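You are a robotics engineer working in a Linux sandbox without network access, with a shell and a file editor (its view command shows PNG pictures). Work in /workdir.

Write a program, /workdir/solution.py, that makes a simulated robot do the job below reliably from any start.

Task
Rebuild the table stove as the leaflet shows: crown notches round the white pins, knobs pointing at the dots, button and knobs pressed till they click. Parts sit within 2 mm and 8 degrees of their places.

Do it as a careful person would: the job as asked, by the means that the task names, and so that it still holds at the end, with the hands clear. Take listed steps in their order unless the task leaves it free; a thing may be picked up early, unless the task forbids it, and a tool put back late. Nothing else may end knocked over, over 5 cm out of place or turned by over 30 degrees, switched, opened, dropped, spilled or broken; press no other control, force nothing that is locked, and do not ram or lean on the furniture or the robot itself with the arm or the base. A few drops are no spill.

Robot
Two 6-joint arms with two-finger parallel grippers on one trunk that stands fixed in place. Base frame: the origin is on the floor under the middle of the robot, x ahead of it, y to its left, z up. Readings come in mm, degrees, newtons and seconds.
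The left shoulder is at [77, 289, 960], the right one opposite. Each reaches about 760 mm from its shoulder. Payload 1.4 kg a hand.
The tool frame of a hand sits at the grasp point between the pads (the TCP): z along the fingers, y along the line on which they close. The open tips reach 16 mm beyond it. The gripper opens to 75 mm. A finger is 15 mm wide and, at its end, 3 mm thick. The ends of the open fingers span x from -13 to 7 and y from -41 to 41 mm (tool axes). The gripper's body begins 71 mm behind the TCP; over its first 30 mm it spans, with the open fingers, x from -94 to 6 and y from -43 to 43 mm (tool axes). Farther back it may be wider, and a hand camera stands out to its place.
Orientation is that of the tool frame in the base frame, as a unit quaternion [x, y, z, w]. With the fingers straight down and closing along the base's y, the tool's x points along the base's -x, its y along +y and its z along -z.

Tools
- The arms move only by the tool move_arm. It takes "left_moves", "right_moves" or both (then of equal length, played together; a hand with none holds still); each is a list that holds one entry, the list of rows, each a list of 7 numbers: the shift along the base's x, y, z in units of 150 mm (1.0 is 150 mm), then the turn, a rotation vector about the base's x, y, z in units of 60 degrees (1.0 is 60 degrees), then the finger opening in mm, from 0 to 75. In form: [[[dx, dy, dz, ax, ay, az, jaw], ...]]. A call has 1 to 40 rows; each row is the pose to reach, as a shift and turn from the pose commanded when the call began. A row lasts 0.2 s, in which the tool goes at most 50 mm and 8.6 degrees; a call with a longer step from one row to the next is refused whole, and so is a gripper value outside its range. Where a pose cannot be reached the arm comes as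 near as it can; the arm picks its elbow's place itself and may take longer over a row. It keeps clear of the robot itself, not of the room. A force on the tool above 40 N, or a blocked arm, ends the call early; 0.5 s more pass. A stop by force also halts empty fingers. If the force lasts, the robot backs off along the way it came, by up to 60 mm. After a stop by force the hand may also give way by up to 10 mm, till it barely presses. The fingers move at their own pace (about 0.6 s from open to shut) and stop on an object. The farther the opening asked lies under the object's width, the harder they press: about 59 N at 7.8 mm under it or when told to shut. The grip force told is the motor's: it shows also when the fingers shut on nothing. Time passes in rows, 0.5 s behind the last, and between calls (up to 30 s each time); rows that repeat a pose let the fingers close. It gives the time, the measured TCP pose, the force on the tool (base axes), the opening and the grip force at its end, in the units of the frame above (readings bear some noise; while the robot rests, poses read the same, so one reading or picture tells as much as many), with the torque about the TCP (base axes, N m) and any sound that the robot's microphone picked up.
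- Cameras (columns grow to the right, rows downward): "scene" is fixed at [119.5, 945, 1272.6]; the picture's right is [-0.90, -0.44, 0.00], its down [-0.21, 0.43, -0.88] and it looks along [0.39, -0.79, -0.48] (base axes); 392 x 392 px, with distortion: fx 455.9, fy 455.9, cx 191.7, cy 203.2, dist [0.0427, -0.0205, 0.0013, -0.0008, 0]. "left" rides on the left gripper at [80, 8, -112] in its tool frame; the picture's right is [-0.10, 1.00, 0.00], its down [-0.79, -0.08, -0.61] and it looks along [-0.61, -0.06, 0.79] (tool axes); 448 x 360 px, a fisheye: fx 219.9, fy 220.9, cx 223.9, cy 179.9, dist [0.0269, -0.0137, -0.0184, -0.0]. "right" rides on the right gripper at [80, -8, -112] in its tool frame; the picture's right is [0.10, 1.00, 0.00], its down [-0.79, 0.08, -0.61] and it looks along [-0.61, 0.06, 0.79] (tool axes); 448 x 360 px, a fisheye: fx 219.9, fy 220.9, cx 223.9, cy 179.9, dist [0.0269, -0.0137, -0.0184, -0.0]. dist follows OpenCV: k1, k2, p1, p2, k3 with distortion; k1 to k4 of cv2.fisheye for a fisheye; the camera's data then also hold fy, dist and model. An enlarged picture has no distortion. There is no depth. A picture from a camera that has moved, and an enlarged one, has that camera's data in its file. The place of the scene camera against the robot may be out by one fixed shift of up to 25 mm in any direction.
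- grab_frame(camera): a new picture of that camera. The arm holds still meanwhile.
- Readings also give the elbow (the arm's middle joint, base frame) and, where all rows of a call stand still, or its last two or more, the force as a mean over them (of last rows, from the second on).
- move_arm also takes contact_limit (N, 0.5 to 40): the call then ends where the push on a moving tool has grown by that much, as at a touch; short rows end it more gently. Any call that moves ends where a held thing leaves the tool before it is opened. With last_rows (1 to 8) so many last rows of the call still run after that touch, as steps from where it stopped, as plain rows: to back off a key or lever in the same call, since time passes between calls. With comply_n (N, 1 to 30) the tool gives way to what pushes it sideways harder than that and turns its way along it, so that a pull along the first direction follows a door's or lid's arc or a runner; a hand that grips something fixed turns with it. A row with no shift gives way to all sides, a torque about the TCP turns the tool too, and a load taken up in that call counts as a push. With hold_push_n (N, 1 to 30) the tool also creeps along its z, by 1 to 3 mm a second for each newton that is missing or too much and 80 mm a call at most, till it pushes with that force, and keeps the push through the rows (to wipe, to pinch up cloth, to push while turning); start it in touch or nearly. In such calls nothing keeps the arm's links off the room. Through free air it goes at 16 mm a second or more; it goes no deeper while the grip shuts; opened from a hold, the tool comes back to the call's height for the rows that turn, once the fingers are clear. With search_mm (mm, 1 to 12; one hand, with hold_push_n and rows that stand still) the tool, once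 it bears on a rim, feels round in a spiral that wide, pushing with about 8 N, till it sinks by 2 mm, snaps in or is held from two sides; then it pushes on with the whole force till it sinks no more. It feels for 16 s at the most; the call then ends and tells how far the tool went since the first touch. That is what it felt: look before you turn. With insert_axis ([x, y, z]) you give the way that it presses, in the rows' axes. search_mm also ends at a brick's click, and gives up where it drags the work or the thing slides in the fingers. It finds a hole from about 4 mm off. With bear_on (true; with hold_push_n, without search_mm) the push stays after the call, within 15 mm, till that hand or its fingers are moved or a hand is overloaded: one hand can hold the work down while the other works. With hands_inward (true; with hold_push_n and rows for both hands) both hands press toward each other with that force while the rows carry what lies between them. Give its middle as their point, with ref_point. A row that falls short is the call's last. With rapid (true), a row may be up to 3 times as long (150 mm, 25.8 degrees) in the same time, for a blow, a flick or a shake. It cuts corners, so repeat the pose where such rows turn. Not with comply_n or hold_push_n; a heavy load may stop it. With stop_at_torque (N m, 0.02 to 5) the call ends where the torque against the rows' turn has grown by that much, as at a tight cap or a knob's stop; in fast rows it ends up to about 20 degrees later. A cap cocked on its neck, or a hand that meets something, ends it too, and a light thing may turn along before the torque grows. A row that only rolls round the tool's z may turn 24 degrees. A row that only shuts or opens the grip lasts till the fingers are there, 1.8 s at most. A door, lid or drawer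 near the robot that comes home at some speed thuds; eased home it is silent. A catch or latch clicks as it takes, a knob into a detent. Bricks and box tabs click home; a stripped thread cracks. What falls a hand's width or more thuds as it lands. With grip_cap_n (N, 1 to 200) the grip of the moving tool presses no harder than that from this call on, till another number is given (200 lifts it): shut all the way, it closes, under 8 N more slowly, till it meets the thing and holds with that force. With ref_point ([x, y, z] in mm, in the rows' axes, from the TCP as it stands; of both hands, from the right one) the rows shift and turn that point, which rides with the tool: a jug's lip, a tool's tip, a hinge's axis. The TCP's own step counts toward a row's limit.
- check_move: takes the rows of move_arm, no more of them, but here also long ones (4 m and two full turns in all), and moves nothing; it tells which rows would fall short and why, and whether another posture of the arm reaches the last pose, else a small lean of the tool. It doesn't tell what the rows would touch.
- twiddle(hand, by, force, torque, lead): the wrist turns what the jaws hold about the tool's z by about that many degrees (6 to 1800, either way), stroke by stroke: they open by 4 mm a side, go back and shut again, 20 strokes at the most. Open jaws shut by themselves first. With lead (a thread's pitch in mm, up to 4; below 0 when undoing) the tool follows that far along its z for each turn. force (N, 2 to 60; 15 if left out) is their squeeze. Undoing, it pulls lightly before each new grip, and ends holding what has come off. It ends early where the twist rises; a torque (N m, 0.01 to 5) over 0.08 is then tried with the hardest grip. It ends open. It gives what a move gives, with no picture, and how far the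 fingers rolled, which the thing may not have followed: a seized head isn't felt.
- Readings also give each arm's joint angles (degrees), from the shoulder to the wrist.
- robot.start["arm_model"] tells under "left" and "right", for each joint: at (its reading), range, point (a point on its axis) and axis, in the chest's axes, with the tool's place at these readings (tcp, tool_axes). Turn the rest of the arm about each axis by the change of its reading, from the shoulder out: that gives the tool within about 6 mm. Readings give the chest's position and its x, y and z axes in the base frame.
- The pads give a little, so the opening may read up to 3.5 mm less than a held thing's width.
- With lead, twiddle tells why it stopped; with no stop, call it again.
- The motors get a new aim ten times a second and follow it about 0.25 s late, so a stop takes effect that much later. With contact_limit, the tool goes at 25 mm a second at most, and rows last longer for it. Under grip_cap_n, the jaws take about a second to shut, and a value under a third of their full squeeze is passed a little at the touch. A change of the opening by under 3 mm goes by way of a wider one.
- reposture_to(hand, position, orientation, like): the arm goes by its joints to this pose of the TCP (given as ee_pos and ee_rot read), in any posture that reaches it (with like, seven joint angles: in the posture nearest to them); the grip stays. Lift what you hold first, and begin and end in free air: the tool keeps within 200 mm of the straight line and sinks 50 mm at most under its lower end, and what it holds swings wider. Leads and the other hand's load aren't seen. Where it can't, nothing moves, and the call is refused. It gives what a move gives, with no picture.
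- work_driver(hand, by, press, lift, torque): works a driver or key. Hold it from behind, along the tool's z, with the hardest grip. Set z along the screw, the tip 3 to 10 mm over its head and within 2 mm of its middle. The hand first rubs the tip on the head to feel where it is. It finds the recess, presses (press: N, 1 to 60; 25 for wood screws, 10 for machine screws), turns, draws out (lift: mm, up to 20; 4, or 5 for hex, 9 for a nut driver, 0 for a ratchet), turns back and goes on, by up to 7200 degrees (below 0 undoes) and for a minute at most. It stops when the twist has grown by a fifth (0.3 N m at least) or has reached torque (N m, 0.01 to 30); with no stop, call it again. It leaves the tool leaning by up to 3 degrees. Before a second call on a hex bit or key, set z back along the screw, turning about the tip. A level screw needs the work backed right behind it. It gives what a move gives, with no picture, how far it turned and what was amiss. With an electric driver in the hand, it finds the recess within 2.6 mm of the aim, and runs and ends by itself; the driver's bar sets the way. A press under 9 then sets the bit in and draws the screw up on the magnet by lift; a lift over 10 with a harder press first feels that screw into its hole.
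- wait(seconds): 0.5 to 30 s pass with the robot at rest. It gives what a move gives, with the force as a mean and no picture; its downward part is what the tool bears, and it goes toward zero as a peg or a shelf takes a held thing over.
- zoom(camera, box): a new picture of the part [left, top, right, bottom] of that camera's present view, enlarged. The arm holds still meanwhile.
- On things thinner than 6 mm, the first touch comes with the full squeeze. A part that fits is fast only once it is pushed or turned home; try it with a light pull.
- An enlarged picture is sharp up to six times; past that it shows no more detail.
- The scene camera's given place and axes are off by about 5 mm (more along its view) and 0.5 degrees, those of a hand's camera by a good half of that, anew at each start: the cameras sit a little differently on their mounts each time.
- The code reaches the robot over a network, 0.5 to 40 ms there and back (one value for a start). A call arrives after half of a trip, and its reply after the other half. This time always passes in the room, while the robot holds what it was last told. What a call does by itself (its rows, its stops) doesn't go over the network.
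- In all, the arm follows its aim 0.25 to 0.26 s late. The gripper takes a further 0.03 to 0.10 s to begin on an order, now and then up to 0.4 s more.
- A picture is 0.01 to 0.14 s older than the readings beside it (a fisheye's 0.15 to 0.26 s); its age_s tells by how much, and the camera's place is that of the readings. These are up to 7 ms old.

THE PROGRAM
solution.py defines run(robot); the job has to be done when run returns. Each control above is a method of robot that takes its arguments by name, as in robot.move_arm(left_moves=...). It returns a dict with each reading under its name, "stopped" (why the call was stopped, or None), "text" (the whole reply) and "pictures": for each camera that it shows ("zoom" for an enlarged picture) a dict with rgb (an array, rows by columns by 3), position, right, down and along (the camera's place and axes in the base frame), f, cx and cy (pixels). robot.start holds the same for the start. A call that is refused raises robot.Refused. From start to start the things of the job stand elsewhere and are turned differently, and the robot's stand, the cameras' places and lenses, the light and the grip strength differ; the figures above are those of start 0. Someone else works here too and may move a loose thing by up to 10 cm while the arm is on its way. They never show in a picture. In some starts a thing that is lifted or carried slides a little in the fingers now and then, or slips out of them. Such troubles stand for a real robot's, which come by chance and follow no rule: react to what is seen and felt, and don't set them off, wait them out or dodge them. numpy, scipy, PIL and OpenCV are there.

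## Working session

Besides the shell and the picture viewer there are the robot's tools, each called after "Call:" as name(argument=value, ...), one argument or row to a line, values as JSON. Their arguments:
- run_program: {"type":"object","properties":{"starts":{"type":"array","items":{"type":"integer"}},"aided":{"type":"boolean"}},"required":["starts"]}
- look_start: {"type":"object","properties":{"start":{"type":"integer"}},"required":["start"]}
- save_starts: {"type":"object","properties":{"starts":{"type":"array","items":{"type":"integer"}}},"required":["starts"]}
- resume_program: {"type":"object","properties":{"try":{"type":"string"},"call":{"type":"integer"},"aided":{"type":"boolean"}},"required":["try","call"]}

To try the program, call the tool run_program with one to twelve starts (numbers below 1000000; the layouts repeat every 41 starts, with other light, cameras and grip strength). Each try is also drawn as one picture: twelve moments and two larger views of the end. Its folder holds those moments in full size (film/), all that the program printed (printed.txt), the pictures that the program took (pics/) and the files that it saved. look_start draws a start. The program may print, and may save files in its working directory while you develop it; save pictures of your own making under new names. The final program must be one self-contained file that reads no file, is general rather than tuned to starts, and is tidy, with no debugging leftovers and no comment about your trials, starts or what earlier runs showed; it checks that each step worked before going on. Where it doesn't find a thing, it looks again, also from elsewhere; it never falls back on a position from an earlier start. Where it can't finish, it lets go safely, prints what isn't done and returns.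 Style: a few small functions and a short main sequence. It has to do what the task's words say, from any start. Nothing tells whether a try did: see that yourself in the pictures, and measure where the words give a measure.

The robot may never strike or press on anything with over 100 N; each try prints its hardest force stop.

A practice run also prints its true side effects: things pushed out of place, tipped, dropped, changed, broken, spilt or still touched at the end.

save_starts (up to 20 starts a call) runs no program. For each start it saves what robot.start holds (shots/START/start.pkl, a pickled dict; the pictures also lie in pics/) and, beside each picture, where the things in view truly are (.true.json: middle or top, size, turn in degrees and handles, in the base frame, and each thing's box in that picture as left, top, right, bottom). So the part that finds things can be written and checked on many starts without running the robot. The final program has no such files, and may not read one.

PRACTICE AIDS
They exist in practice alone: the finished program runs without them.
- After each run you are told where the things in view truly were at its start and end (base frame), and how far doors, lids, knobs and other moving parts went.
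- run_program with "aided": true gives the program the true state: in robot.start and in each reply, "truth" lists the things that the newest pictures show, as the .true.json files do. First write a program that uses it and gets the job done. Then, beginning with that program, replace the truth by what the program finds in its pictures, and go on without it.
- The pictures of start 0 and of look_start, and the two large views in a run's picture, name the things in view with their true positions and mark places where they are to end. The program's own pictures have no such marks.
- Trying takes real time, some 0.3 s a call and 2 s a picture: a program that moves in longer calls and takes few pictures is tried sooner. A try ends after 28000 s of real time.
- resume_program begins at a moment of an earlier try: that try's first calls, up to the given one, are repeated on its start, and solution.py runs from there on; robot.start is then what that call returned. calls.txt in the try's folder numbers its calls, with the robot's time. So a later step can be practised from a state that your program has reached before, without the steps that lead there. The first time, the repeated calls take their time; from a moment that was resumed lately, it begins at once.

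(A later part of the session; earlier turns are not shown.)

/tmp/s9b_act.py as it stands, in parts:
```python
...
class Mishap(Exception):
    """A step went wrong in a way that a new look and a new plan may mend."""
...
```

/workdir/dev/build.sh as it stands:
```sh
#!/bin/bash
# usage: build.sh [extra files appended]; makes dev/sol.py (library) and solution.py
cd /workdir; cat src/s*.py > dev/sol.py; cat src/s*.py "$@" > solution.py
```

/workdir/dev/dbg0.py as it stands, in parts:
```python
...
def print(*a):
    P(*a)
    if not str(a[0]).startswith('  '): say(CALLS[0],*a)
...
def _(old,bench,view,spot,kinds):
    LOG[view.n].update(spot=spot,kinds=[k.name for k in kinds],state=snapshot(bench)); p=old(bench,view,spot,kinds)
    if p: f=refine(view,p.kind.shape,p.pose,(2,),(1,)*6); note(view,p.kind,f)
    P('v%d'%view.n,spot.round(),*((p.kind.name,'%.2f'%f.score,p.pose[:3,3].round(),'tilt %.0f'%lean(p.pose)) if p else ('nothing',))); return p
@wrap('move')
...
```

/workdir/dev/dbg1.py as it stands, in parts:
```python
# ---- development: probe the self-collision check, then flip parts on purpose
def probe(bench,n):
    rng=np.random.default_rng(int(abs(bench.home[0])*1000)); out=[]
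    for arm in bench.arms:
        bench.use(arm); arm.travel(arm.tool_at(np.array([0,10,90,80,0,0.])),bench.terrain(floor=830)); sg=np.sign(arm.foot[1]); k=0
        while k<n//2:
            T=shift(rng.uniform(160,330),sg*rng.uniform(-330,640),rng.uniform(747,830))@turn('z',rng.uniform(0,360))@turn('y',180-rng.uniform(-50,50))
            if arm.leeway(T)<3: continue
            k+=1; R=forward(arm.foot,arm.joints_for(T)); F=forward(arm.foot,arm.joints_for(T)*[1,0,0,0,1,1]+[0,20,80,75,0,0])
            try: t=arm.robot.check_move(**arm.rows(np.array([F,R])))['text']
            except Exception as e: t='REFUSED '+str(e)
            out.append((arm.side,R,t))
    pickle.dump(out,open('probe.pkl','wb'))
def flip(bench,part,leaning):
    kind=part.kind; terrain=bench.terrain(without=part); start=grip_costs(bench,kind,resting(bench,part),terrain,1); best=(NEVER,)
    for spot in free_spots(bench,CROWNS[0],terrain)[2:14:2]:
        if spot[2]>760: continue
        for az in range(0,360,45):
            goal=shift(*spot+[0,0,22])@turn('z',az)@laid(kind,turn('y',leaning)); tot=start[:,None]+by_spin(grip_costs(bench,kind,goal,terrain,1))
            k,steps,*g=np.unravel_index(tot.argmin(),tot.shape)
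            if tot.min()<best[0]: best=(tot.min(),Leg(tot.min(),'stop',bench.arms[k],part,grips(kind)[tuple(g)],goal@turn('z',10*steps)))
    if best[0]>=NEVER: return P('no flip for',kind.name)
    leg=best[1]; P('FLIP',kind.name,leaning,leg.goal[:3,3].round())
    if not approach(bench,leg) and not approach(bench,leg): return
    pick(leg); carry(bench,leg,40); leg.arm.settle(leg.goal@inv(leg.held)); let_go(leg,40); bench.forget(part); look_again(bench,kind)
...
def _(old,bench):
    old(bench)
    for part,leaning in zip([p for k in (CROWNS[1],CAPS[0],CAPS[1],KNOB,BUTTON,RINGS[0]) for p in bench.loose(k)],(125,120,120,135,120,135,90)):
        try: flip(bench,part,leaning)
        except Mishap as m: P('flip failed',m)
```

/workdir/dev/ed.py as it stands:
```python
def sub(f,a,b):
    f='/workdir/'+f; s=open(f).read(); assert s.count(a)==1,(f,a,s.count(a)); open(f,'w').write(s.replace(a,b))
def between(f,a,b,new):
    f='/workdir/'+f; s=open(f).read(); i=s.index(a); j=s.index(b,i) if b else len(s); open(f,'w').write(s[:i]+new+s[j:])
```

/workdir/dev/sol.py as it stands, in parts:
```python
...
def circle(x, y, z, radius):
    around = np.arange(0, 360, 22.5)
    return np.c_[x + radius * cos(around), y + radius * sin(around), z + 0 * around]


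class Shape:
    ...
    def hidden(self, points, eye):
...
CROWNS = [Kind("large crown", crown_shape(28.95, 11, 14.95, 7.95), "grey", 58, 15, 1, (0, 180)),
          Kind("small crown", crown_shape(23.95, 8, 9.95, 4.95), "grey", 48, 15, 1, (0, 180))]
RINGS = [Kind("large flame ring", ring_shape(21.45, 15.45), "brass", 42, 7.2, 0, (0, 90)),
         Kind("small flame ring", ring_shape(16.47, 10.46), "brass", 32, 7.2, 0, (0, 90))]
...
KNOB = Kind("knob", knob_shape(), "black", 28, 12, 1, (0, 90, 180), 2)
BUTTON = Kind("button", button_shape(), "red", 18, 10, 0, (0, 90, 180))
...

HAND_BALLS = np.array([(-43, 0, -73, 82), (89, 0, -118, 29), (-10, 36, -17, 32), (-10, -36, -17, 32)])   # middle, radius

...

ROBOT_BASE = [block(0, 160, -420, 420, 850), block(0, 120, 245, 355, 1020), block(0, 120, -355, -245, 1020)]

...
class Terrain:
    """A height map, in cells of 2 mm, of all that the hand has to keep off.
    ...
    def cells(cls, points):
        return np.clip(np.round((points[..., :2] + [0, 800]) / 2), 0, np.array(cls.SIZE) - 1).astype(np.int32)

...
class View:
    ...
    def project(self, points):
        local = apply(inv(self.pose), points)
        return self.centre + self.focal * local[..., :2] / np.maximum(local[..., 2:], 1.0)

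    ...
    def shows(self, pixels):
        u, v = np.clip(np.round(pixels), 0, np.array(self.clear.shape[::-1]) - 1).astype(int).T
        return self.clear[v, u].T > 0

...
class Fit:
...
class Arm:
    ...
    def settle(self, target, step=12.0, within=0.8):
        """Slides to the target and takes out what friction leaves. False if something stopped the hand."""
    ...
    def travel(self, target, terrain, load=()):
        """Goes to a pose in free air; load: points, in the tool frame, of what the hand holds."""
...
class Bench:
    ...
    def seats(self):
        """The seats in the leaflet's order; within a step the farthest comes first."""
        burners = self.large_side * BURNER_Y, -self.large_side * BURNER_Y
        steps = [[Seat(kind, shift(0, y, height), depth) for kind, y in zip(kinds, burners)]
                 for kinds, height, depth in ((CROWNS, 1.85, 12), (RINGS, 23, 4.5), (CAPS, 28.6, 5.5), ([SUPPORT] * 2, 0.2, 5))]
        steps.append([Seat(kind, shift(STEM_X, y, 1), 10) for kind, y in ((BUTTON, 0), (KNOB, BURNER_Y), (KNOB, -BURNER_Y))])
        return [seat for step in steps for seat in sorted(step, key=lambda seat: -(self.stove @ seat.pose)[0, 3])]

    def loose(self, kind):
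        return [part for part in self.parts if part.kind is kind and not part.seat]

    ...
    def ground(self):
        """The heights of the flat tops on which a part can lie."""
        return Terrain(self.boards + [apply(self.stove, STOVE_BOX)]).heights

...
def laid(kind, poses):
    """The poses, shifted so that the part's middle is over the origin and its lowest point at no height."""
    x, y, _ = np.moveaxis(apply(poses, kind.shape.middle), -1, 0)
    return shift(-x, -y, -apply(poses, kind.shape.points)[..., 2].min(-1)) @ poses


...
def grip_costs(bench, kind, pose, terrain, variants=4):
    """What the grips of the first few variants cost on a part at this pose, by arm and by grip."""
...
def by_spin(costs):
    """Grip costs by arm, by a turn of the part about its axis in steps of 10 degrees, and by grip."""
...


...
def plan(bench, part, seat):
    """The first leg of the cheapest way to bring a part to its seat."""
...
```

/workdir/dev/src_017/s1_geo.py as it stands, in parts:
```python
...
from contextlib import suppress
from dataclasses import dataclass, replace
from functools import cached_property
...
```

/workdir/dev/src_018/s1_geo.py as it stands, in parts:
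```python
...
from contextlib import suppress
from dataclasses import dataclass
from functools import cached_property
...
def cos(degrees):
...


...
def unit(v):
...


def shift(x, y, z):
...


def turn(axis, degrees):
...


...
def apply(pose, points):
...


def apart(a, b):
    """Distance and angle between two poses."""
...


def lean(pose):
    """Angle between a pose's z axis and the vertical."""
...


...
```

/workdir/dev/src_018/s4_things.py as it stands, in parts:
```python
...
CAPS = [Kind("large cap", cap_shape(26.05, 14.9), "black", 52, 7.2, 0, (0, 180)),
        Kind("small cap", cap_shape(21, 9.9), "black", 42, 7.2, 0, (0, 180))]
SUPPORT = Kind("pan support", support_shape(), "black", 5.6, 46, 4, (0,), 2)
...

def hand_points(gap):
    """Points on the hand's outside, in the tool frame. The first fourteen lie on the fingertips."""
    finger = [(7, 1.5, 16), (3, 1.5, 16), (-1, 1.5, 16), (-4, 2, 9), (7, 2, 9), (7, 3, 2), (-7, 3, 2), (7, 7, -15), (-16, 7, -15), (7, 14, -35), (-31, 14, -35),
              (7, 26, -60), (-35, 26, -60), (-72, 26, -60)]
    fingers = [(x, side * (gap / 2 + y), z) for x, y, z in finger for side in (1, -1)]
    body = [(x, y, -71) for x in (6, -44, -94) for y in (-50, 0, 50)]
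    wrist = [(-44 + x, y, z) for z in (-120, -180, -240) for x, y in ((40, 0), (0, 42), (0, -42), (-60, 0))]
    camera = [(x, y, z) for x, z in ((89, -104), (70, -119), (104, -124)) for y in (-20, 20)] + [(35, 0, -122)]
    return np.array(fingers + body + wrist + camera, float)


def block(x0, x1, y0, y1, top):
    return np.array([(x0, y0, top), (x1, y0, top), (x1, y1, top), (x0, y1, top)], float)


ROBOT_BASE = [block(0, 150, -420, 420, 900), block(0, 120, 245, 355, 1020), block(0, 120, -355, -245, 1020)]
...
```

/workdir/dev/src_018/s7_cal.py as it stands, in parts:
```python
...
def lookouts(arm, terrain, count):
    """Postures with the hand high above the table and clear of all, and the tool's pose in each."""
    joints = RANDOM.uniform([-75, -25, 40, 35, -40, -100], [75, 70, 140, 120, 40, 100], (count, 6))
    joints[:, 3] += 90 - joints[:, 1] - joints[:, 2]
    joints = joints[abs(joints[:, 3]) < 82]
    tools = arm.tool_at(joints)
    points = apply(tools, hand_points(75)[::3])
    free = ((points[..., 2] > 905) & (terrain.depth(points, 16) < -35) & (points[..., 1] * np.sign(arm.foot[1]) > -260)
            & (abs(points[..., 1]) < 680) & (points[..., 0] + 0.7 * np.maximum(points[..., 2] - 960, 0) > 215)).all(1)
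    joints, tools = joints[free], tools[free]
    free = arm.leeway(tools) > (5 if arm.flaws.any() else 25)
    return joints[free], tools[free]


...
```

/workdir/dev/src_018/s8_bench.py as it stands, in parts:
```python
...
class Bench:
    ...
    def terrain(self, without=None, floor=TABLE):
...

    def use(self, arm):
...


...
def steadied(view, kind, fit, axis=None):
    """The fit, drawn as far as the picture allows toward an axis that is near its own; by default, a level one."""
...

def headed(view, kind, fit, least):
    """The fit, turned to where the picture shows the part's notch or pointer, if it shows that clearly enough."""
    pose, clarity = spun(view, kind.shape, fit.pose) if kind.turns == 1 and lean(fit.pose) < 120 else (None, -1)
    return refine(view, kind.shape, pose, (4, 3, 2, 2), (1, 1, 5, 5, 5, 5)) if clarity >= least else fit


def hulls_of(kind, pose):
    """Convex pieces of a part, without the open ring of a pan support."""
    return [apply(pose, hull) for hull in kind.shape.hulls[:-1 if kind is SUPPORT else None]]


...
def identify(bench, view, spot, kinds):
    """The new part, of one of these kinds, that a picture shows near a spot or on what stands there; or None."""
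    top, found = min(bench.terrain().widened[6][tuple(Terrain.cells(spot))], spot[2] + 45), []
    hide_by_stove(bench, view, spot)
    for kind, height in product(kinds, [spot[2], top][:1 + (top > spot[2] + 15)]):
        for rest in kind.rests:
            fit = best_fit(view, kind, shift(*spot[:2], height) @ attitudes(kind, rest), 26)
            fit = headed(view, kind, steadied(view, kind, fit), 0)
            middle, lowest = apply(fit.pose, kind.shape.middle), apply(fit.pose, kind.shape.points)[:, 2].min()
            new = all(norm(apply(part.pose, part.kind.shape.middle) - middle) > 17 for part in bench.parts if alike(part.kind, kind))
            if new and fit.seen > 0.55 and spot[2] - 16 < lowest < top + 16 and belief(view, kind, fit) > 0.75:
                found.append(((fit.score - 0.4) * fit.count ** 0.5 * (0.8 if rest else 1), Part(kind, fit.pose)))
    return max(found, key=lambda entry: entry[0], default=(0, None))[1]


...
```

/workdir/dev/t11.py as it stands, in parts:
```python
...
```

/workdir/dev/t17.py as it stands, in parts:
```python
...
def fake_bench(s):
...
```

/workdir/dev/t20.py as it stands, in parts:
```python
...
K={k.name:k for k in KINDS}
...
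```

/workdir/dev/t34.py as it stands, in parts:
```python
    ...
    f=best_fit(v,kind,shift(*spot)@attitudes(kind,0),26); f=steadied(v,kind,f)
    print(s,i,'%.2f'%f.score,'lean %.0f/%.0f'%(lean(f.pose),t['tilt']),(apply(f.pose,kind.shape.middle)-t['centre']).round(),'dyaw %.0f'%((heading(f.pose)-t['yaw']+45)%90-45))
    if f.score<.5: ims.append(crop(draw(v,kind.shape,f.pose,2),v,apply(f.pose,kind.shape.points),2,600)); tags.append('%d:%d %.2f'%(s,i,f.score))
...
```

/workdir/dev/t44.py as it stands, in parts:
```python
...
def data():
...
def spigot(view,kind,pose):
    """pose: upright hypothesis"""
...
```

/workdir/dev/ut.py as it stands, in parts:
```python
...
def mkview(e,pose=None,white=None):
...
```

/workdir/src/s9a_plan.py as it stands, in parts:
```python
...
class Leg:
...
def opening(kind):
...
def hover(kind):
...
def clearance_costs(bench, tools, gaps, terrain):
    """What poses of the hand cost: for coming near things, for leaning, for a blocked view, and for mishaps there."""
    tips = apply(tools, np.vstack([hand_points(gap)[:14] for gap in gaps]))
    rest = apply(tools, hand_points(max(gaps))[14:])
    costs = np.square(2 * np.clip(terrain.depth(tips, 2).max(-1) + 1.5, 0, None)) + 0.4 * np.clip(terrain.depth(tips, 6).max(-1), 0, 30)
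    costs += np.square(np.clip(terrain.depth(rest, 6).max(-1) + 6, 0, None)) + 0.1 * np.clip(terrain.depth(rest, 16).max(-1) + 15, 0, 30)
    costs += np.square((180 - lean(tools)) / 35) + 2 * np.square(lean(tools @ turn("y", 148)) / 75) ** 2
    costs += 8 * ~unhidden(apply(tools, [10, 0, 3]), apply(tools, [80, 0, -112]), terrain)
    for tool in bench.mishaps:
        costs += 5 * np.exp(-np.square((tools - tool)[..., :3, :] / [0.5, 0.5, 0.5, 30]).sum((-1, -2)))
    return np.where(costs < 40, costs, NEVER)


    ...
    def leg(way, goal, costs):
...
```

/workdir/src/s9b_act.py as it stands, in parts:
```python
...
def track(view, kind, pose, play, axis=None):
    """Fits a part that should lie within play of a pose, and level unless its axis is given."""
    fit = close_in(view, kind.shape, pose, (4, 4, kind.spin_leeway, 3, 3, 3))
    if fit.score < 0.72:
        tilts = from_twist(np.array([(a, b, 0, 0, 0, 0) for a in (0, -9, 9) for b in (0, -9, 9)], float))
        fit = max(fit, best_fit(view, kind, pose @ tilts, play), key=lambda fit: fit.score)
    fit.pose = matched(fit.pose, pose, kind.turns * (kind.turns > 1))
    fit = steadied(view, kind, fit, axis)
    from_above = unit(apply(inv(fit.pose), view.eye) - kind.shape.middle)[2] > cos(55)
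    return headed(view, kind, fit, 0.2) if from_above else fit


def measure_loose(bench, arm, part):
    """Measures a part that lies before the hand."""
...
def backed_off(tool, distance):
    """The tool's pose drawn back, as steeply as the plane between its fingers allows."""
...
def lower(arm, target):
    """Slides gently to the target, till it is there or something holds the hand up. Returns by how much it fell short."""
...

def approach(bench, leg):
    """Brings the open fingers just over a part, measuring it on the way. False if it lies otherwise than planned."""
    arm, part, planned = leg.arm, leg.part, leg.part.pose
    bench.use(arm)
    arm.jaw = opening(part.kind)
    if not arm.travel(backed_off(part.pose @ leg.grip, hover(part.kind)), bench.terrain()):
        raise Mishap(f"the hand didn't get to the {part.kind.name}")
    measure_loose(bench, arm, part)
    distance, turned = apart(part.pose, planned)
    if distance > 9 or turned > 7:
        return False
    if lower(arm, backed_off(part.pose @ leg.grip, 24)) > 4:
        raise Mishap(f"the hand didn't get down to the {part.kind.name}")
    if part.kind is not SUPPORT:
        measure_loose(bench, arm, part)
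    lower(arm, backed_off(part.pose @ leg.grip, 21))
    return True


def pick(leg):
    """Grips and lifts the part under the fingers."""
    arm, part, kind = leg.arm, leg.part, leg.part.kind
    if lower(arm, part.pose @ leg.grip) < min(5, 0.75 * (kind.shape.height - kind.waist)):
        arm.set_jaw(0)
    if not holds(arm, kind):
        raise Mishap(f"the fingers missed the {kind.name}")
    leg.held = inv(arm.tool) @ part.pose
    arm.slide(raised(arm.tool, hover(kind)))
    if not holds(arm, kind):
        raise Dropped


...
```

Call:
run_program(
  starts=[12],
  aided=true,
)

```text
start 12: the program ran to its end; ended at 303 s after 174 calls; force stops 0; side effects: none; picture: runs/022_start12/film.png
truly, at the start (base frame, mm): table stove middle [431.0, 132.0, 784.0], turned -93.0 degrees; large burner crown middle [510.0, -123.0, 761.0], turned 60.0 degrees; large flame ring middle [614.0, -190.0, 745.0], turned 66.0 degrees; large stove cap middle [250.0, -191.0, 747.0], turned 13.0 degrees; stove pan support middle [603.0, 468.0, 771.0], turned 150.0 degrees; small burner crown middle [494.0, -348.0, 753.0], turned 164.0 degrees; small flame ring middle [628.0, -355.0, 745.0], turned 117.0 degrees; small stove cap middle [249.0, -5.0, 746.0], turned -79.0 degrees; stove pan support middle [395.0, 494.0, 775.0], turned 107.0 degrees; stove knob middle [275.0, -88.0, 758.0], turned -74.0 degrees; stove knob middle [337.0, -218.0, 758.0], turned -58.0 degrees; spark button middle [279.0, -291.0, 756.0], turned -155.0 degrees; burner board middle [410.0, -195.0, 747.0], turned -90.0 degrees
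truly, at the end (base frame, mm): table stove middle [431.0, 132.0, 784.0], turned -93.0 degrees; large burner crown middle [510.0, -123.0, 761.0], turned 60.0 degrees; large stove cap middle [250.0, -191.0, 747.0], turned 13.0 degrees; stove pan support middle [603.0, 468.0, 771.0], turned 150.0 degrees; small burner crown middle [494.0, -348.0, 753.0], turned 164.0 degrees; small flame ring middle [628.0, -355.0, 745.0], turned 117.0 degrees; small stove cap middle [249.0, -5.0, 746.0], turned -79.0 degrees; stove pan support middle [395.0, 494.0, 775.0], turned 107.0 degrees; stove knob middle [275.0, -88.0, 758.0], turned -74.0 degrees; stove knob middle [337.0, -218.0, 758.0], turned -58.0 degrees; spark button middle [279.0, -291.0, 756.0], turned -155.0 degrees; burner board middle [410.0, -195.0, 747.0], turned -90.0 degrees; stove leaflet middle [693.0, 87.0, 873.0], turned -93.0 degrees; support board middle [430.0, 445.0, 744.0], turned -89.0 degrees
plate 228 781:0,-0,-1/0.4 776:0,0,-0/0.4 773:0,0,-1/0.4 768:0,0,-0/0.5 764:1,-0,-0/0.5 F [-1.  0.  1.]
plate 250 781:-0,0,-1/0.1 777:-0,0,-1/0.1 773:-1,-0,-1/0.3 769:-1,-0,-1/0.2 765:-1,-1,-1/0.3 F [1. 0. 0.]
back 22 800:0,-1,-0/0.2 796:1,-1,-0/0.2 794:1,-1,-2/0.2 793:2,-0,-5/0.2 792:2,0,-8/0.3 F [-1.  0. 15.]
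back 34 785:0,1,0/0.2 782:0,1,-0/0.2 779:2,2,-2/0.3 776:4,3,-3/0.7 774:6,3,-5/1.2 F [-0. -2.  8.]
back 46 787:-1,0,-1/0.3 783:0,0,-1/0.3 779:0,0,-1/0.3 775:-0,0,-0/0.4 771:-0,0,0/0.4 F [-1.  0.  1.]
back 58 789:0,0,-1/0.2 785:0,0,-1/0.2 781:-0,0,-1/0.2 777:-0,0,-1/0.2 773:-0,-0,-1/0.2 F [-0. -0.  1.]
side 7 789:1,0,-0/0.2 786:1,-1,-1/0.3 782:2,-1,-1/0.7 779:3,-3,-2/1.1 775:3,-4,-2/1.3 F [ 1. -2.  4.]
side 13 788:-0,1,-1/0.2 784:-0,1,-1/0.1 779:0,-0,0/0.2 775:0,-0,-0/0.1 771:1,-1,-0/0.4 F [-1.  0.  2.]
side 20 788:0,-0,0/0.3 784:0,0,-0/0.3 780:-0,-0,-0/0.3 776:0,-0,-0/0.3 772:-0,-1,0/0.3 F [ 0. -0.  1.]
174 The stove is not rebuilt: done
174 END calls 174 pics 14 real 351 cpu 42
```

```bash
cd /workdir/dev; python3 - <<'E'
from ed import *
between('src/s4_things.py','def hand_points','HAND_BALLS','''def hand_points(gap):
    """Points on the hand's outside, in the tool frame, too close for a wire to pass. The first fourteen are the fingertips."""
    finger = [(x, 1.5 + 0.26 * (16 - z) * min((16 - z) / 30, 1), z)
              for z, count in ((16, 3), (9, 2), (2, 2), (-10, 3), (-22, 4), (-34, 4), (-46, 5), (-58, 6))
              for x in np.linspace(7, -1 - 0.93 * (16 - z), count)]
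    fingers = [(x, side * (gap / 2 + y), z) for x, y, z in finger for side in (1, -1)]
    body = [(x, y, -71) for x in range(-94, 7, 20) for y in range(-50, 51, 20)]
    wrist = [(-44 + x, y, z) for z in (-120, -180, -240) for x, y in ((40, 0), (0, 42), (0, -42), (-60, 0))]
    camera = [(x, y, z) for x, z in ((89, -104), (70, -119), (104, -124)) for y in (-20, 0, 20)] + [(35, 0, -122)]
    return np.array(fingers + body + wrist + camera, float)


EYE = (80, 0, -112)
''')
sub('src/s9a_plan.py','apply(tools, [80, 0, -112])','apply(tools, EYE)')
sub('src/s4_things.py','ROBOT_BASE = [block(0, 160, -420, 420, 850),','ROBOT_BASE = [block(0, 165, -420, 420, 850),')
sub('src/s7_cal.py','hand_points(75)[::3]','hand_points(75)[::5]')
sub('src/s8_bench.py','def hulls_of(','''def right_side_up(view, kind, fit):
    """A cap has the same outline from both sides. Upside down, it shows a dark ring at the foot of its spigot."""
    if kind not in CAPS or not faces(view, kind, fit.pose, -1) and not faces(view, kind, fit.pose, 1):
        return fit
    upright, over = sorted((fit.pose, fit.pose @ shift(0, 0, 15.5) @ turn("y", 180)), key=lean)
    rings = np.array([circle(0, 0, z, kind.width / 2 - inset) for inset, z in ((14, 0), (10, 5.45), (4, 5.5))])
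    pixels = view.project(apply(over, rings.reshape(-1, 3))).reshape(3, -1, 2).astype(np.float32)
    inside, foot, outside = cv2.remap(view.tones.mean(2), pixels, None, cv2.INTER_LINEAR) + 3
    shown = view.shows(pixels[1]) & ~kind.shape.hidden(rings[1], apply(inv(over), view.eye))
    darker = (np.minimum(inside, outside) > 1.25 * foot)[shown]
    return replace(fit, pose=over if 2 * darker.sum() > len(darker) else upright)


def hulls_of(''')
sub('src/s8_bench.py','''    if kind not in CAPS or not faces(view, kind, fit.pose, -1) and not faces(view, kind, fit.pose, 1):''','''    if kind not in CAPS or abs(facing(view, kind, fit.pose)) < cos(55):''')
sub('src/s8_bench.py','def headed(','''def facing(view, kind, pose):
    """The cosine of the angle between a part's axis and the way to the camera."""
    return unit(apply(inv(pose), view.eye) - kind.shape.middle)[2]


def headed(''')
sub('src/s8_bench.py','fit = headed(view, kind, steadied(view, kind, fit), 0)','fit = right_side_up(view, kind, headed(view, kind, steadied(view, kind, fit), 0))')
sub('src/s1_geo.py','import dataclass','import dataclass, replace')
sub('src/s9b_act.py','''    from_above = unit(apply(inv(fit.pose), view.eye) - kind.shape.middle)[2] > cos(55)
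    return headed(view, kind, fit, 0.2) if from_above else fit
''','''    fit = right_side_up(view, kind, fit) if axis is None else fit
    return headed(view, kind, fit, 0.2) if facing(view, kind, fit.pose) > cos(55) else fit
''')
between('src/s9b_act.py','def approach','def pick','''def hidden_by_base(part, tool):
    """How far the tool has to go ahead till the robot's base no longer hides a part from its camera."""
    front, side, top = ROBOT_BASE[0].max(0)
    eye, edge = apply(tool, EYE), apply(part.pose, part.kind.shape.middle) - [min(part.kind.shape.radius, 30) + 6, 0, 0]
    share = (eye[2] - top) / (eye[2] - edge[2])
    x, y, _ = eye + share * (edge - eye)
    return np.clip((front - x) / (1 - share), 0, 70) if 0 < share < 1 and abs(y) < side + 20 else 0


def approach(bench, leg):
    """Brings the open fingers just over a part, measuring it on the way. False if it lies otherwise than planned."""
    arm, part, planned = leg.arm, leg.part, leg.part.pose

    def over(distance):
        return backed_off(part.pose @ leg.grip, distance)

    bench.use(arm)
    arm.jaw, ahead = opening(part.kind), hidden_by_base(part, over(hover(part.kind)))
    if not arm.travel(shift(ahead, 0, ahead) @ over(hover(part.kind)), bench.terrain()):
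        raise Mishap(f"the hand didn't get to the {part.kind.name}")
    measure_loose(bench, arm, part)
    distance, turned = apart(part.pose, planned)
    if distance > 9 or turned > 7:
        return False
    if ahead:
        arm.settle(over(hover(part.kind)))
    if lower(arm, over(24)) > 4:
        raise Mishap(f"the hand didn't get down to the {part.kind.name}")
    if part.kind is not SUPPORT and not hidden_by_base(part, arm.tool):
        measure_loose(bench, arm, part)
    lower(arm, over(21))
    return apart(part.pose, planned)[1] < 15


''')
E
./build.sh dev/dbg0.py; python3 -c "
from ut import *
print(hand_points(20)[::2][:29].round(1).tolist(), len(hand_points(20)))"; cat > t48.py <<'E'
from t44 import *
n=0
for r,i,e,f in data():
    v=mkview(e); g=right_side_up(v,K[f[0]],Fit(f[1],f[2],1,1,None)); n+=1
    if lean(g.pose)>100: print(r,i,end='; ')
print(n)
E
python3 t48.py; (python3 t17.py 0 1 2 3 4 5 6 7 8 9 10 11 12 13 14 15 > o1.txt & python3 t17.py 16 17 18 19 20 21 22 23 24 25 26 27 28 29 30 > o2.txt; wait); cat o1.txt o2.txt | grep -E "FAIL|/[1-9][0-9]"
```

```text
[[7.0, 11.5, 16.0], [3.0, 11.5, 16.0], [-1.0, 11.5, 16.0], [7.0, 11.9, 9.0], [-7.5, 11.9, 9.0], [7.0, 13.2, 2.0], [-14.0, 13.2, 2.0], [7.0, 17.4, -10.0], [-9.1, 17.4, -10.0], [-25.2, 17.4, -10.0], [7.0, 21.4, -22.0], [-7.4, 21.4, -22.0], [-21.9, 21.4, -22.0], [-36.3, 21.4, -22.0], [7.0, 24.5, -34.0], [-11.2, 24.5, -34.0], [-29.3, 24.5, -34.0], [-47.5, 24.5, -34.0], [7.0, 27.6, -46.0], [-9.4, 27.6, -46.0], [-25.8, 27.6, -46.0], [-42.2, 27.6, -46.0], [-58.7, 27.6, -46.0], [7.0, 30.7, -58.0], [-8.4, 30.7, -58.0], [-23.7, 30.7, -58.0], [-39.1, 30.7, -58.0], [-54.5, 30.7, -58.0], [-69.8, 30.7, -58.0]] 116
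017_start18 297; 017_start18 309; 017_start18 321; 017_start18 334; 017_start18 346; 017_start18 359; 017_start18 372; 017_start18 384; 017_start18 397; 020_start16 117; 020_start16 119; 020_start16 121; 020_start16 123; 020_start16 124; 020_start16 125; 020_start16 127; 020_start16 129; 323
0 crow:R40/10>L19/1 crow:R40/6 ring:R10/4>L19/1 ring:R5/7>L30/3 cap:R14/7>L19/2 cap:R52/19 supp:L20/1 supp:L35/4 butt:R10/3>L5/0 knob:L10/0 knob:R5/4>R19/1 17s
1 crow:R25/2 crow:R10/3>L0/0 ring:R25/3 ring:R5/3>L5/0 cap:R24/4 cap:L14/2 supp:L10/0 supp:L20/1 knob:L0/0 butt:R50/16~R25/1 knob:L10/1 11s
2 crow:R35/8>L10/0 crow:R14/4>L10/0 ring:R45/11>L10/0 ring:R5/3>L10/0 cap:R5/3>L10/0 cap:L10/0 supp:L10/1 supp:L40/6 butt:R5/3>L5/0 knob:L0/0 knob:L19/0 19s
5 crow:L15/1 crow:R30/3 ring:L10/0 ring:L5/0 cap:L8/62 cap:L14/6 supp:L0/0 supp:L10/0 butt:R5/3>L5/0 knob:L0/0 knob:L5/0 8s
6 crow:R35/9>L24/1 crow:R40/6 ring:L30/2 ring:R40/6 cap:R53/22>L24/2 cap:L40/7 supp:L20/1 supp:L40/6 knob:L30/3 butt:R14/4>L5/0 knob:R24/2 16s
7 crow:R19/4>L10/0 crow:R0/4>L10/0 ring:R45/11>L10/0 ring:R50/10 cap:L14/1 cap:R5/5>L14/2 supp:L10/0 supp:L30/3 knob:L19/0 butt:R5/3>L5/0 knob:R20/1 28s
9 crow:R35/10>L19/1 crow:R25/9>L35/3 ring:L14/1 ring:R5/7>L35/4 cap:R5/6>L14/2 cap:R40/7 supp:L20/1 supp:L25/2 butt:R30/4 knob:R5/3>L5/0 knob:R14/1 27s
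11 crow:R14/4>L0/0 crow:R0/3>L0/0 ring:R5/3>L5/0 ring:R35/4 cap:L30/13 cap:L24/1 supp:L5/0 supp:L20/1 butt:R5/3>L5/0 knob:L5/0 knob:L0/0 21s
12 crow:R5/3>L0/0 crow:R20/1 ring:R30/6>L5/0 ring:R25/2 cap:R14/4>L10/0 cap:L45/21 supp:L5/0 supp:L20/1 knob:L5/0 butt:R10/1 knob:R5/0 16s
14 crow:R25/5>L0/0 crow:R54/16>L5/0 ring:R5/3>L5/0 ring:L24/5 cap:R14/4>L0/0 cap:R10/5>L10/0 supp:L5/0 supp:L10/0 knob:L0/0 butt:R30/3 knob:L10/0 16s
18 crow:R35/4 crow:R19/5>L10/1 ring:R35/3 ring:R14/4>L14/0 cap:L25/4 cap:R50/20>L19/0 supp:L10/0 supp:L20/2 knob:R5/7>L35/4 butt:R5/6>L30/3 knob:L25/3 21s
19 crow:R35/12>L35/4 crow:R40/6 ring:R5/8>L35/4 ring:R40/3 cap:R10/10>L35/6 cap:R52/17 supp:L30/3 supp:L40/5 knob:L30/3 butt:R5/3>L10/0 knob:R5/3>L0/0 25s
20 crow:R45/14>L20/1 crow:R30/6>L5/0 ring:L14/1 ring:R5/3>L10/0 cap:R35/4 cap:L30/4 supp:L15/0 supp:L54/11 knob:R10/0 butt:R25/2 knob:L24/0 14s
22 crow:L25/2 crow:R0/3>L5/0 ring:L24/5 ring:L5/0 cap:L50/20 cap:R35/6 supp:L5/0 supp:L10/0 butt:R5/3>L5/0 knob:L0/0 knob:L14/0 17s
24 crow:R50/10 ring:R65/19>L19/1 ring:R5/7>L30/3 cap:L25/3 cap:R5/7>L35/4 supp:L20/2 supp:L25/2 knob:R0/4>L10/0 butt:R5/3>L10/0 knob:R0/4>L14/0 30s
26 crow:R10/4>L10/0 crow:R45/12>L14/1 ring:R14/3>L10/0 ring:R30/2 cap:L10/2 cap:R30/4 supp:L10/0 supp:L15/1 butt:R19/1 knob:L14/1 knob:R10/0 19s
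27 crow:R25/2 crow:R20/5>L0/0 ring:R25/1 ring:L20/1 cap:R14/5>L5/0 cap:L14/2 supp:L5/0 supp:L25/2 knob:R10/0 butt:R25/2 knob:L94/46~L45/15~L0/0 21s
28 crow:L24/5>L5/0 crow:R30/7>L5/0 ring:L14/0 ring:L14/0 cap:L5/1 cap:R40/10>L15/1 supp:L10/0 supp:L40/5 knob:L5/0 butt:L24/1 knob:L5/0 18s
30 crow:R10/4>L5/0 crow:L30/3 ring:L10/0 ring:R10/4>L5/0 cap:R50/14>L10/0 cap:L5/2 supp:L15/0 supp:L40/5 knob:L30/3 butt:L35/5 knob:L5/5>L24/2 18s
```

```bash
cd /workdir/dev; python3 - <<'E'
from ed import *
between('dev/dbg1.py','def probe','def flip','')
sub('dev/dbg1.py','''        for az in range(0,360,45):
            goal=shift(*spot+[0,0,22])''','''        for az,h in product(range(0,360,45),(45,65)):
            goal=shift(*spot+[0,0,h])''')
sub('dev/dbg1.py','tot=start[:,None]+by_spin(grip_costs(bench,kind,goal,terrain,1))','tot=h/3+start[:,None]+by_spin(grip_costs(bench,kind,goal,terrain,1))')
sub('dev/dbg1.py','KNOB,BUTTON,RINGS[0]) for p in bench.loose(k)],(125,120,120,135,120,135,90))','KNOB,BUTTON) for p in bench.loose(k)],(120,120,120,120,110,120))')
E
cat > t49.py <<'E'
from t17 import *
src=open('dbg1.py').read(); P=print
exec(src[src.index('def flip'):src.index("    if not approach")])
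b=fake_bench(int(sys.argv[1]))
for part,leaning in zip([p for k in (CROWNS[1],CAPS[0],CAPS[1],KNOB,BUTTON) for p in b.loose(k)],(120,120,120,120,110,120)):
    flip(b,part,leaning)
    k=part.kind; old=part.pose; part.pose=shift(*old[:2,3],b.ground()[tuple(Terrain.cells(old[:3,3]))])@laid(k,turn('y',180)); seat=[s for s in b.seats() if s.kind is k][0]
    leg=plan(b,part,seat); print('   unflip',leg.way,'%.0f'%leg.cost,'tilt %.0f'%(180-lean(part.pose@leg.grip)),'%.0f'%(180-lean(leg.goal@leg.grip)),leg.goal[:3,3].round(),'lean %.0f'%lean(leg.goal)); part.pose=old
E
python3 t49.py 10
```

```text
FLIP small crown 120 [ 520. -189.  823.]
   unflip turn 32 tilt 45 70 [402. 181. 818.] lean 65
FLIP large cap 120 [ 360. -195.  821.]
   unflip turn 42 tilt 40 75 [387. 227. 823.] lean 65
FLIP small cap 120 [ 520. -195.  816.]
   unflip turn 42 tilt 40 75 [406. 263. 819.] lean 65
FLIP knob 120 [ 520. -191.  814.]
   unflip turn 29 tilt 35 45 [384.  11. 819.] lean 100
FLIP knob 110 [ 520. -190.  812.]
   unflip turn 29 tilt 35 45 [384.  11. 819.] lean 100
FLIP button 120 [ 520. -193.  808.]
   unflip turn 30 tilt 40 40 [365.  13. 813.] lean 100
```

```bash
cd /workdir; dev/build.sh dev/dbg0.py dev/dbg1.py
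```

```text
(no output)
```

Call:
run_program(
  starts=[5,10,12,17,21,22],
  aided=true,
)

```text
start 5: the program ran to its end; ended at 1337 s after 746 calls; force stops 0; side effects: none; picture: runs/023_start5/film.png
truly, at the start (base frame, mm): table stove middle [384.0, 242.0, 784.0], turned -90.0 degrees; large burner crown middle [481.0, -1.0, 761.0], turned -82.0 degrees; large flame ring middle [420.0, -100.0, 753.0], turned -1.0 degrees; large stove cap middle [212.0, 145.0, 746.0], turned -91.0 degrees; stove pan support middle [435.0, 601.0, 771.0], turned -180.0 degrees; small burner crown middle [493.0, -197.0, 761.0], turned -144.0 degrees; small flame ring middle [379.0, 16.0, 753.0], turned -22.0 degrees; small stove cap middle [205.0, -109.0, 747.0], turned -13.0 degrees; stove pan support middle [245.0, 548.0, 775.0], turned -96.0 degrees; stove knob middle [300.0, -31.0, 758.0], turned 59.0 degrees; stove knob middle [261.0, -92.0, 758.0], turned 168.0 degrees; spark button middle [335.0, -252.0, 748.0], turned 15.0 degrees; burner board middle [361.0, -92.0, 747.0], turned -92.0 degrees; support board middle [347.0, 546.0, 744.0], turned -97.0 degrees; stove leaflet middle [656.0, 220.0, 873.0], turned -87.0 degrees
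truly, at the end (base frame, mm): table stove middle [384.0, 242.0, 784.0], turned -90.0 degrees; large burner crown middle [402.0, 329.0, 817.0], turned -90.0 degrees; large flame ring middle [402.0, 329.0, 830.0], turned 39.0 degrees; large stove cap middle [401.0, 329.0, 836.0], turned -79.0 degrees; stove pan support middle [402.0, 329.0, 829.0], turned 180.0 degrees; small burner crown middle [402.0, 153.0, 817.0], turned -89.0 degrees; small flame ring middle [402.0, 153.0, 830.0], turned -11.0 degrees; small stove cap middle [403.0, 153.0, 836.0], turned -123.0 degrees; stove pan support middle [403.0, 154.0, 829.0], turned -180.0 degrees; stove knob middle [287.0, 330.0, 813.0], turned -90.0 degrees; stove knob middle [287.0, 154.0, 813.0], turned -90.0 degrees; spark button middle [287.0, 242.0, 811.0], turned -168.0 degrees; support board middle [347.0, 546.0, 744.0], turned -97.0 degrees; burner board middle [361.0, -92.0, 747.0], turned -92.0 degrees
407 Trying again: the fingers missed the large cap
420 Trying again: the fingers missed the large cap
435 Trying again: the part slipped out of the fingers
588 Trying again: the fingers missed the button
746 The stove is rebuilt.
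746 END calls 746 pics 187 real 2277 cpu 233

start 10: the program ran to its end; ended at 1605 s after 897 calls; force stops 0; side effects: none; picture: runs/023_start10/film.png
truly, at the start (base frame, mm): table stove middle [463.0, 177.0, 784.0], turned -87.0 degrees; large flame ring middle [656.0, -283.0, 745.0], turned -172.0 degrees; large stove cap middle [367.0, -167.0, 754.0], turned -147.0 degrees; stove pan support middle [548.0, 551.0, 771.0], turned 98.0 degrees; small burner crown middle [585.0, -241.0, 761.0], turned 16.0 degrees; small flame ring middle [295.0, -69.0, 745.0], turned -130.0 degrees; small stove cap middle [347.0, -289.0, 746.0], turned -13.0 degrees; stove pan support middle [342.0, 471.0, 775.0], turned -94.0 degrees; stove knob middle [411.0, -73.0, 758.0], turned -170.0 degrees; stove knob middle [282.0, -185.0, 750.0], turned 165.0 degrees; spark button middle [426.0, -232.0, 756.0], turned 101.0 degrees; burner board middle [460.0, -145.0, 747.0], turned -90.0 degrees; support board middle [460.0, 480.0, 744.0], turned -90.0 degrees
truly, at the end (base frame, mm): table stove middle [463.0, 177.0, 784.0], turned -87.0 degrees; large burner crown middle [475.0, 266.0, 817.0], turned -86.0 degrees; large flame ring middle [475.0, 266.0, 830.0], turned 72.0 degrees; large stove cap middle [475.0, 266.0, 836.0], turned 146.0 degrees; stove pan support middle [475.0, 265.0, 829.0], turned 3.0 degrees; small burner crown middle [486.0, 90.0, 817.0], turned -87.0 degrees; small flame ring middle [486.0, 91.0, 830.0], turned 104.0 degrees; small stove cap middle [485.0, 91.0, 836.0], turned -148.0 degrees; stove pan support middle [486.0, 90.0, 829.0], turned -176.0 degrees; stove knob middle [371.0, 83.0, 812.0], turned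 -85.0 degrees; stove knob middle [361.0, 259.0, 813.0], turned -86.0 degrees; spark button middle [366.0, 171.0, 811.0], turned 180.0 degrees; support board middle [460.0, 480.0, 744.0], turned -90.0 degrees; burner board middle [457.0, -146.0, 747.0], turned -90.0 degrees
490 Trying again: the fingers missed the small cap
506 Trying again: the fingers missed the small cap
525 Trying again: the fingers missed the small cap
596 Trying again: the large cap is not where it lay
747 Trying again: the button is not where it lay
897 The stove is rebuilt.
897 END calls 897 pics 222 real 2737 cpu 265

start 12: the program ran to its end; ended at 1352 s after 754 calls; force stops 1, the hardest at 42 N; side effects: none; picture: runs/023_start12/film.png
truly, at the start (base frame, mm): table stove middle [431.0, 132.0, 784.0], turned -93.0 degrees; large burner crown middle [510.0, -123.0, 761.0], turned 60.0 degrees; large flame ring middle [614.0, -190.0, 745.0], turned 66.0 degrees; large stove cap middle [250.0, -191.0, 747.0], turned 13.0 degrees; stove pan support middle [603.0, 468.0, 771.0], turned 150.0 degrees; small burner crown middle [494.0, -348.0, 753.0], turned 164.0 degrees; small flame ring middle [628.0, -355.0, 745.0], turned 117.0 degrees; small stove cap middle [249.0, -5.0, 746.0], turned -79.0 degrees; stove pan support middle [395.0, 494.0, 775.0], turned 107.0 degrees; stove knob middle [275.0, -88.0, 758.0], turned -74.0 degrees; stove knob middle [337.0, -218.0, 758.0], turned -58.0 degrees; spark button middle [279.0, -291.0, 756.0], turned -155.0 degrees; burner board middle [410.0, -195.0, 747.0], turned -90.0 degrees
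truly, at the end (base frame, mm): table stove middle [431.0, 132.0, 784.0], turned -93.0 degrees; large burner crown middle [454.0, 219.0, 817.0], turned -92.0 degrees; large flame ring middle [454.0, 218.0, 830.0], turned -176.0 degrees; large stove cap middle [454.0, 218.0, 836.0], turned -18.0 degrees; stove pan support middle [446.0, 43.0, 829.0], turned 87.0 degrees; small burner crown middle [444.0, 43.0, 817.0], turned -93.0 degrees; small flame ring middle [444.0, 43.0, 830.0], turned 163.0 degrees; small stove cap middle [444.0, 42.0, 836.0], turned -169.0 degrees; stove pan support middle [454.0, 219.0, 829.0], turned -3.0 degrees; stove knob middle [339.0, 225.0, 814.0], turned -93.0 degrees; stove knob middle [330.0, 49.0, 813.0], turned -93.0 degrees; spark button middle [335.0, 137.0, 811.0], turned -146.0 degrees; support board middle [430.0, 445.0, 744.0], turned -89.0 degrees; burner board middle [412.0, -195.0, 747.0], turned -90.0 degrees
286 Trying again: the small crown is not where it lay
446 Trying again: the fingers missed the large cap
458 Trying again: the fingers missed the large cap
609 Trying again: the knob is not where it lay
754 The stove is rebuilt.
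754 END calls 754 pics 198 real 2342 cpu 223

start 17: the program ran to its end; ended at 972 s after 497 calls; force stops 0; side effects: st cap large is still touched; picture: runs/023_start17/film.png
truly, at the start (base frame, mm): table stove middle [485.0, 130.0, 784.0], turned -90.0 degrees; large burner crown middle [559.0, -144.0, 761.0], turned 98.0 degrees; large flame ring middle [305.0, -29.0, 745.0], turned -137.0 degrees; large stove cap middle [307.0, -232.0, 751.0], turned 92.0 degrees; stove pan support middle [594.0, 510.0, 771.0], turned 47.0 degrees; small burner crown middle [584.0, -273.0, 761.0], turned -106.0 degrees; small flame ring middle [545.0, -381.0, 745.0], turned -87.0 degrees; small stove cap middle [476.0, -233.0, 754.0], turned 171.0 degrees; stove pan support middle [368.0, 512.0, 771.0], turned -13.0 degrees; stove knob middle [397.0, -121.0, 758.0], turned -56.0 degrees; stove knob middle [279.0, -163.0, 750.0], turned -20.0 degrees; spark button middle [379.0, -300.0, 756.0], turned -60.0 degrees; burner board middle [460.0, -195.0, 747.0], turned -90.0 degrees
truly, at the end (base frame, mm): table stove middle [485.0, 130.0, 784.0], turned -90.0 degrees; large burner crown middle [502.0, 218.0, 817.0], turned -90.0 degrees; large flame ring middle [502.0, 218.0, 830.0], turned -127.0 degrees; large stove cap middle [454.0, 44.0, 865.0], turned -82.0 degrees; stove pan support middle [594.0, 510.0, 771.0], turned 47.0 degrees; small burner crown middle [503.0, 42.0, 817.0], turned -91.0 degrees; small flame ring middle [503.0, 42.0, 830.0], turned -97.0 degrees; small stove cap middle [504.0, 43.0, 836.0], turned 112.0 degrees; stove pan support middle [368.0, 512.0, 771.0], turned -13.0 degrees; stove knob middle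 [546.0, -187.0, 758.0], turned -158.0 degrees; stove knob middle [518.0, -204.0, 758.0], turned 163.0 degrees; spark button middle [370.0, -318.0, 749.0], turned -5.0 degrees; burner board middle [460.0, -195.0, 747.0], turned -90.0 degrees; stove leaflet middle [754.0, 105.0, 873.0], turned -89.0 degrees; support board middle [451.0, 432.0, 744.0], turned -92.0 degrees
271 Trying again: the part slipped out of the fingers
355 Trying again: the part slipped out of the fingers
497 ; return f
  File "solution.py", line 1387, in track
    fit = max(fit, best_fit(view, kind, pose @ tilts, play), key=lambda fit: fit.score)
                   ~~~~~~~~^^^^^^^^^^^^^^^^^^^^^^^^^^^^^^^^
  File "solution.py", line 1071, in best_fit
    ranked, fits = search(view, kind.shape, poses, play), []
                   ~~~~~~^^^^^^^^^^^^^^^^^^^^^^^^^^^^^^^
  File "solution.py", line 546, in search
    steps = [cv2.resize(cv2.dilate(layer, np.ones((int(grain) | 1,) * 2)), None, fx=1 / grain, fy=1 / grain,
             ~~~~~~~~~~^^^^^^^^^^^^^^^^^^^^^^^^^^^^^^^^^^^^^^^^^^^^^^^^^^^^^^^^^^^^^^^^^^^^^^^^^^^^^^^^^^^^^
                        interpolation=cv2.INTER_AREA) for layer in view.ridges]
                        ^^^^^^^^^^^^^^^^^^^^^^^^^^^^^
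cv2.error: OpenCV(4.12.0) /io/opencv/modules/imgproc/src/resize.cpp:4214: error: (-215:Assertion failed) !dsize.empty() in function 'resize'


497 END calls 497 pics 132 real 1715 cpu 170

start 21: the program ran to its end; ended at 630 s after 272 calls; force stops 0; side effects: st crown small is still touched; picture: runs/023_start21/film.png
truly, at the start (base frame, mm): table stove middle [488.0, 78.0, 784.0], turned -87.0 degrees; large burner crown middle [574.0, -167.0, 761.0], turned -7.0 degrees; large flame ring middle [592.0, -259.0, 753.0], turned 86.0 degrees; large stove cap middle [411.0, -173.0, 754.0], turned 111.0 degrees; stove pan support middle [558.0, 423.0, 775.0], turned -81.0 degrees; small burner crown middle [540.0, -414.0, 753.0], turned -62.0 degrees; small flame ring middle [698.0, -361.0, 745.0], turned -38.0 degrees; small stove cap middle [285.0, -156.0, 746.0], turned 0.0 degrees; stove pan support middle [329.0, 450.0, 771.0], turned -34.0 degrees; stove knob middle [298.0, -226.0, 750.0], turned -156.0 degrees; stove knob middle [294.0, -323.0, 750.0], turned 51.0 degrees; spark button middle [411.0, -383.0, 748.0], turned -53.0 degrees; burner board middle [460.0, -245.0, 747.0], turned -90.0 degrees; support board middle [448.0, 381.0, 744.0], turned -90.0 degrees
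truly, at the end (base frame, mm): table stove middle [488.0, 78.0, 784.0], turned -87.0 degrees; large burner crown middle [574.0, -167.0, 761.0], turned -7.0 degrees; large flame ring middle [592.0, -259.0, 753.0], turned 86.0 degrees; large stove cap middle [411.0, -173.0, 754.0], turned 111.0 degrees; stove pan support middle [558.0, 423.0, 775.0], turned -81.0 degrees; small burner crown middle [415.0, -57.0, 867.0], turned 58.0 degrees; small flame ring middle [698.0, -361.0, 745.0], turned -38.0 degrees; small stove cap middle [474.0, 351.0, 754.0], turned -136.0 degrees; stove pan support middle [329.0, 450.0, 771.0], turned -34.0 degrees; stove knob middle [412.0, -244.0, 762.0], turned -135.0 degrees; stove knob middle [373.0, -308.0, 762.0], turned -139.0 degrees; spark button middle [505.0, -214.0, 757.0], turned -180.0 degrees; burner board middle [460.0, -245.0, 747.0], turned -90.0 degrees; stove leaflet middle [748.0, 57.0, 873.0], turned -91.0 degrees; support board middle [448.0, 381.0, 744.0], turned -90.0 degrees
240 Trying again: the fingers missed the small crown
254 Trying again: the fingers missed the small crown
272 ; return f
  File "solution.py", line 1387, in track
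    fit = max(fit, best_fit(view, kind, pose @ tilts, play), key=lambda fit: fit.score)
                   ~~~~~~~~^^^^^^^^^^^^^^^^^^^^^^^^^^^^^^^^
  File "solution.py", line 1071, in best_fit
    ranked, fits = search(view, kind.shape, poses, play), []
                   ~~~~~~^^^^^^^^^^^^^^^^^^^^^^^^^^^^^^^
  File "solution.py", line 546, in search
    steps = [cv2.resize(cv2.dilate(layer, np.ones((int(grain) | 1,) * 2)), None, fx=1 / grain, fy=1 / grain,
             ~~~~~~~~~~^^^^^^^^^^^^^^^^^^^^^^^^^^^^^^^^^^^^^^^^^^^^^^^^^^^^^^^^^^^^^^^^^^^^^^^^^^^^^^^^^^^^^
                        interpolation=cv2.INTER_AREA) for layer in view.ridges]
                        ^^^^^^^^^^^^^^^^^^^^^^^^^^^^^
cv2.error: OpenCV(4.12.0) /io/opencv/modules/imgproc/src/resize.cpp:4214: error: (-215:Assertion failed) !dsize.empty() in function 'resize'


272 END calls 272 pics 77 real 1209 cpu 151

start 22: the program ran to its end; ended at 1167 s after 548 calls; force stops 0; side effects: st knob1 on the floor; st crown small is still touched; picture: runs/023_start22/film.png
truly, at the start (base frame, mm): table stove middle [435.0, 230.0, 784.0], turned -90.0 degrees; large burner crown middle [484.0, -64.0, 761.0], turned -48.0 degrees; large flame ring middle [256.0, 65.0, 745.0], turned 106.0 degrees; large stove cap middle [257.0, 241.0, 746.0], turned 105.0 degrees; stove pan support middle [511.0, 579.0, 775.0], turned -176.0 degrees; small burner crown middle [531.0, -202.0, 761.0], turned 74.0 degrees; small flame ring middle [379.0, -41.0, 753.0], turned -44.0 degrees; small stove cap middle [594.0, -130.0, 746.0], turned 137.0 degrees; stove pan support middle [287.0, 536.0, 771.0], turned 4.0 degrees; stove knob middle [301.0, -79.0, 758.0], turned -19.0 degrees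; stove knob middle [235.0, -122.0, 750.0], turned 44.0 degrees; spark button middle [408.0, -237.0, 748.0], turned 4.0 degrees; burner board middle [410.0, -95.0, 747.0], turned -90.0 degrees; support board middle [419.0, 542.0, 744.0], turned -84.0 degrees; stove leaflet middle [705.0, 213.0, 873.0], turned -88.0 degrees
truly, at the end (base frame, mm): table stove middle [435.0, 230.0, 784.0], turned -90.0 degrees; large burner crown middle [484.0, -64.0, 761.0], turned -48.0 degrees; large flame ring middle [256.0, 65.0, 745.0], turned 106.0 degrees; large stove cap middle [416.0, -101.0, 754.0], turned 65.0 degrees; stove pan support middle [511.0, 579.0, 775.0], turned -176.0 degrees; small burner crown middle [340.0, 112.0, 870.0], turned 85.0 degrees; small flame ring middle [379.0, -41.0, 753.0], turned -44.0 degrees; small stove cap middle [316.0, -163.0, 754.0], turned 13.0 degrees; stove pan support middle [287.0, 536.0, 771.0], turned 4.0 degrees; stove knob middle [458.0, -132.0, 762.0], turned 178.0 degrees; stove knob middle [104.0, -369.0, 14.0], turned -23.0 degrees; spark button middle [620.0, -195.0, 749.0], turned -166.0 degrees; burner board middle [410.0, -95.0, 747.0], turned -90.0 degrees; stove leaflet middle [705.0, 213.0, 873.0], turned -88.0 degrees; support board middle [419.0, 542.0, 744.0], turned -84.0 degrees
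548 ; return f
  File "solution.py", line 1387, in track
    fit = max(fit, best_fit(view, kind, pose @ tilts, play), key=lambda fit: fit.score)
                   ~~~~~~~~^^^^^^^^^^^^^^^^^^^^^^^^^^^^^^^^
  File "solution.py", line 1071, in best_fit
    ranked, fits = search(view, kind.shape, poses, play), []
                   ~~~~~~^^^^^^^^^^^^^^^^^^^^^^^^^^^^^^^
  File "solution.py", line 546, in search
    steps = [cv2.resize(cv2.dilate(layer, np.ones((int(grain) | 1,) * 2)), None, fx=1 / grain, fy=1 / grain,
             ~~~~~~~~~~^^^^^^^^^^^^^^^^^^^^^^^^^^^^^^^^^^^^^^^^^^^^^^^^^^^^^^^^^^^^^^^^^^^^^^^^^^^^^^^^^^^^^
                        interpolation=cv2.INTER_AREA) for layer in view.ridges]
                        ^^^^^^^^^^^^^^^^^^^^^^^^^^^^^
cv2.error: OpenCV(4.12.0) /io/opencv/modules/imgproc/src/resize.cpp:4214: error: (-215:Assertion failed) !dsize.empty() in function 'resize'


548 END calls 548 pics 206 real 1937 cpu 256
```

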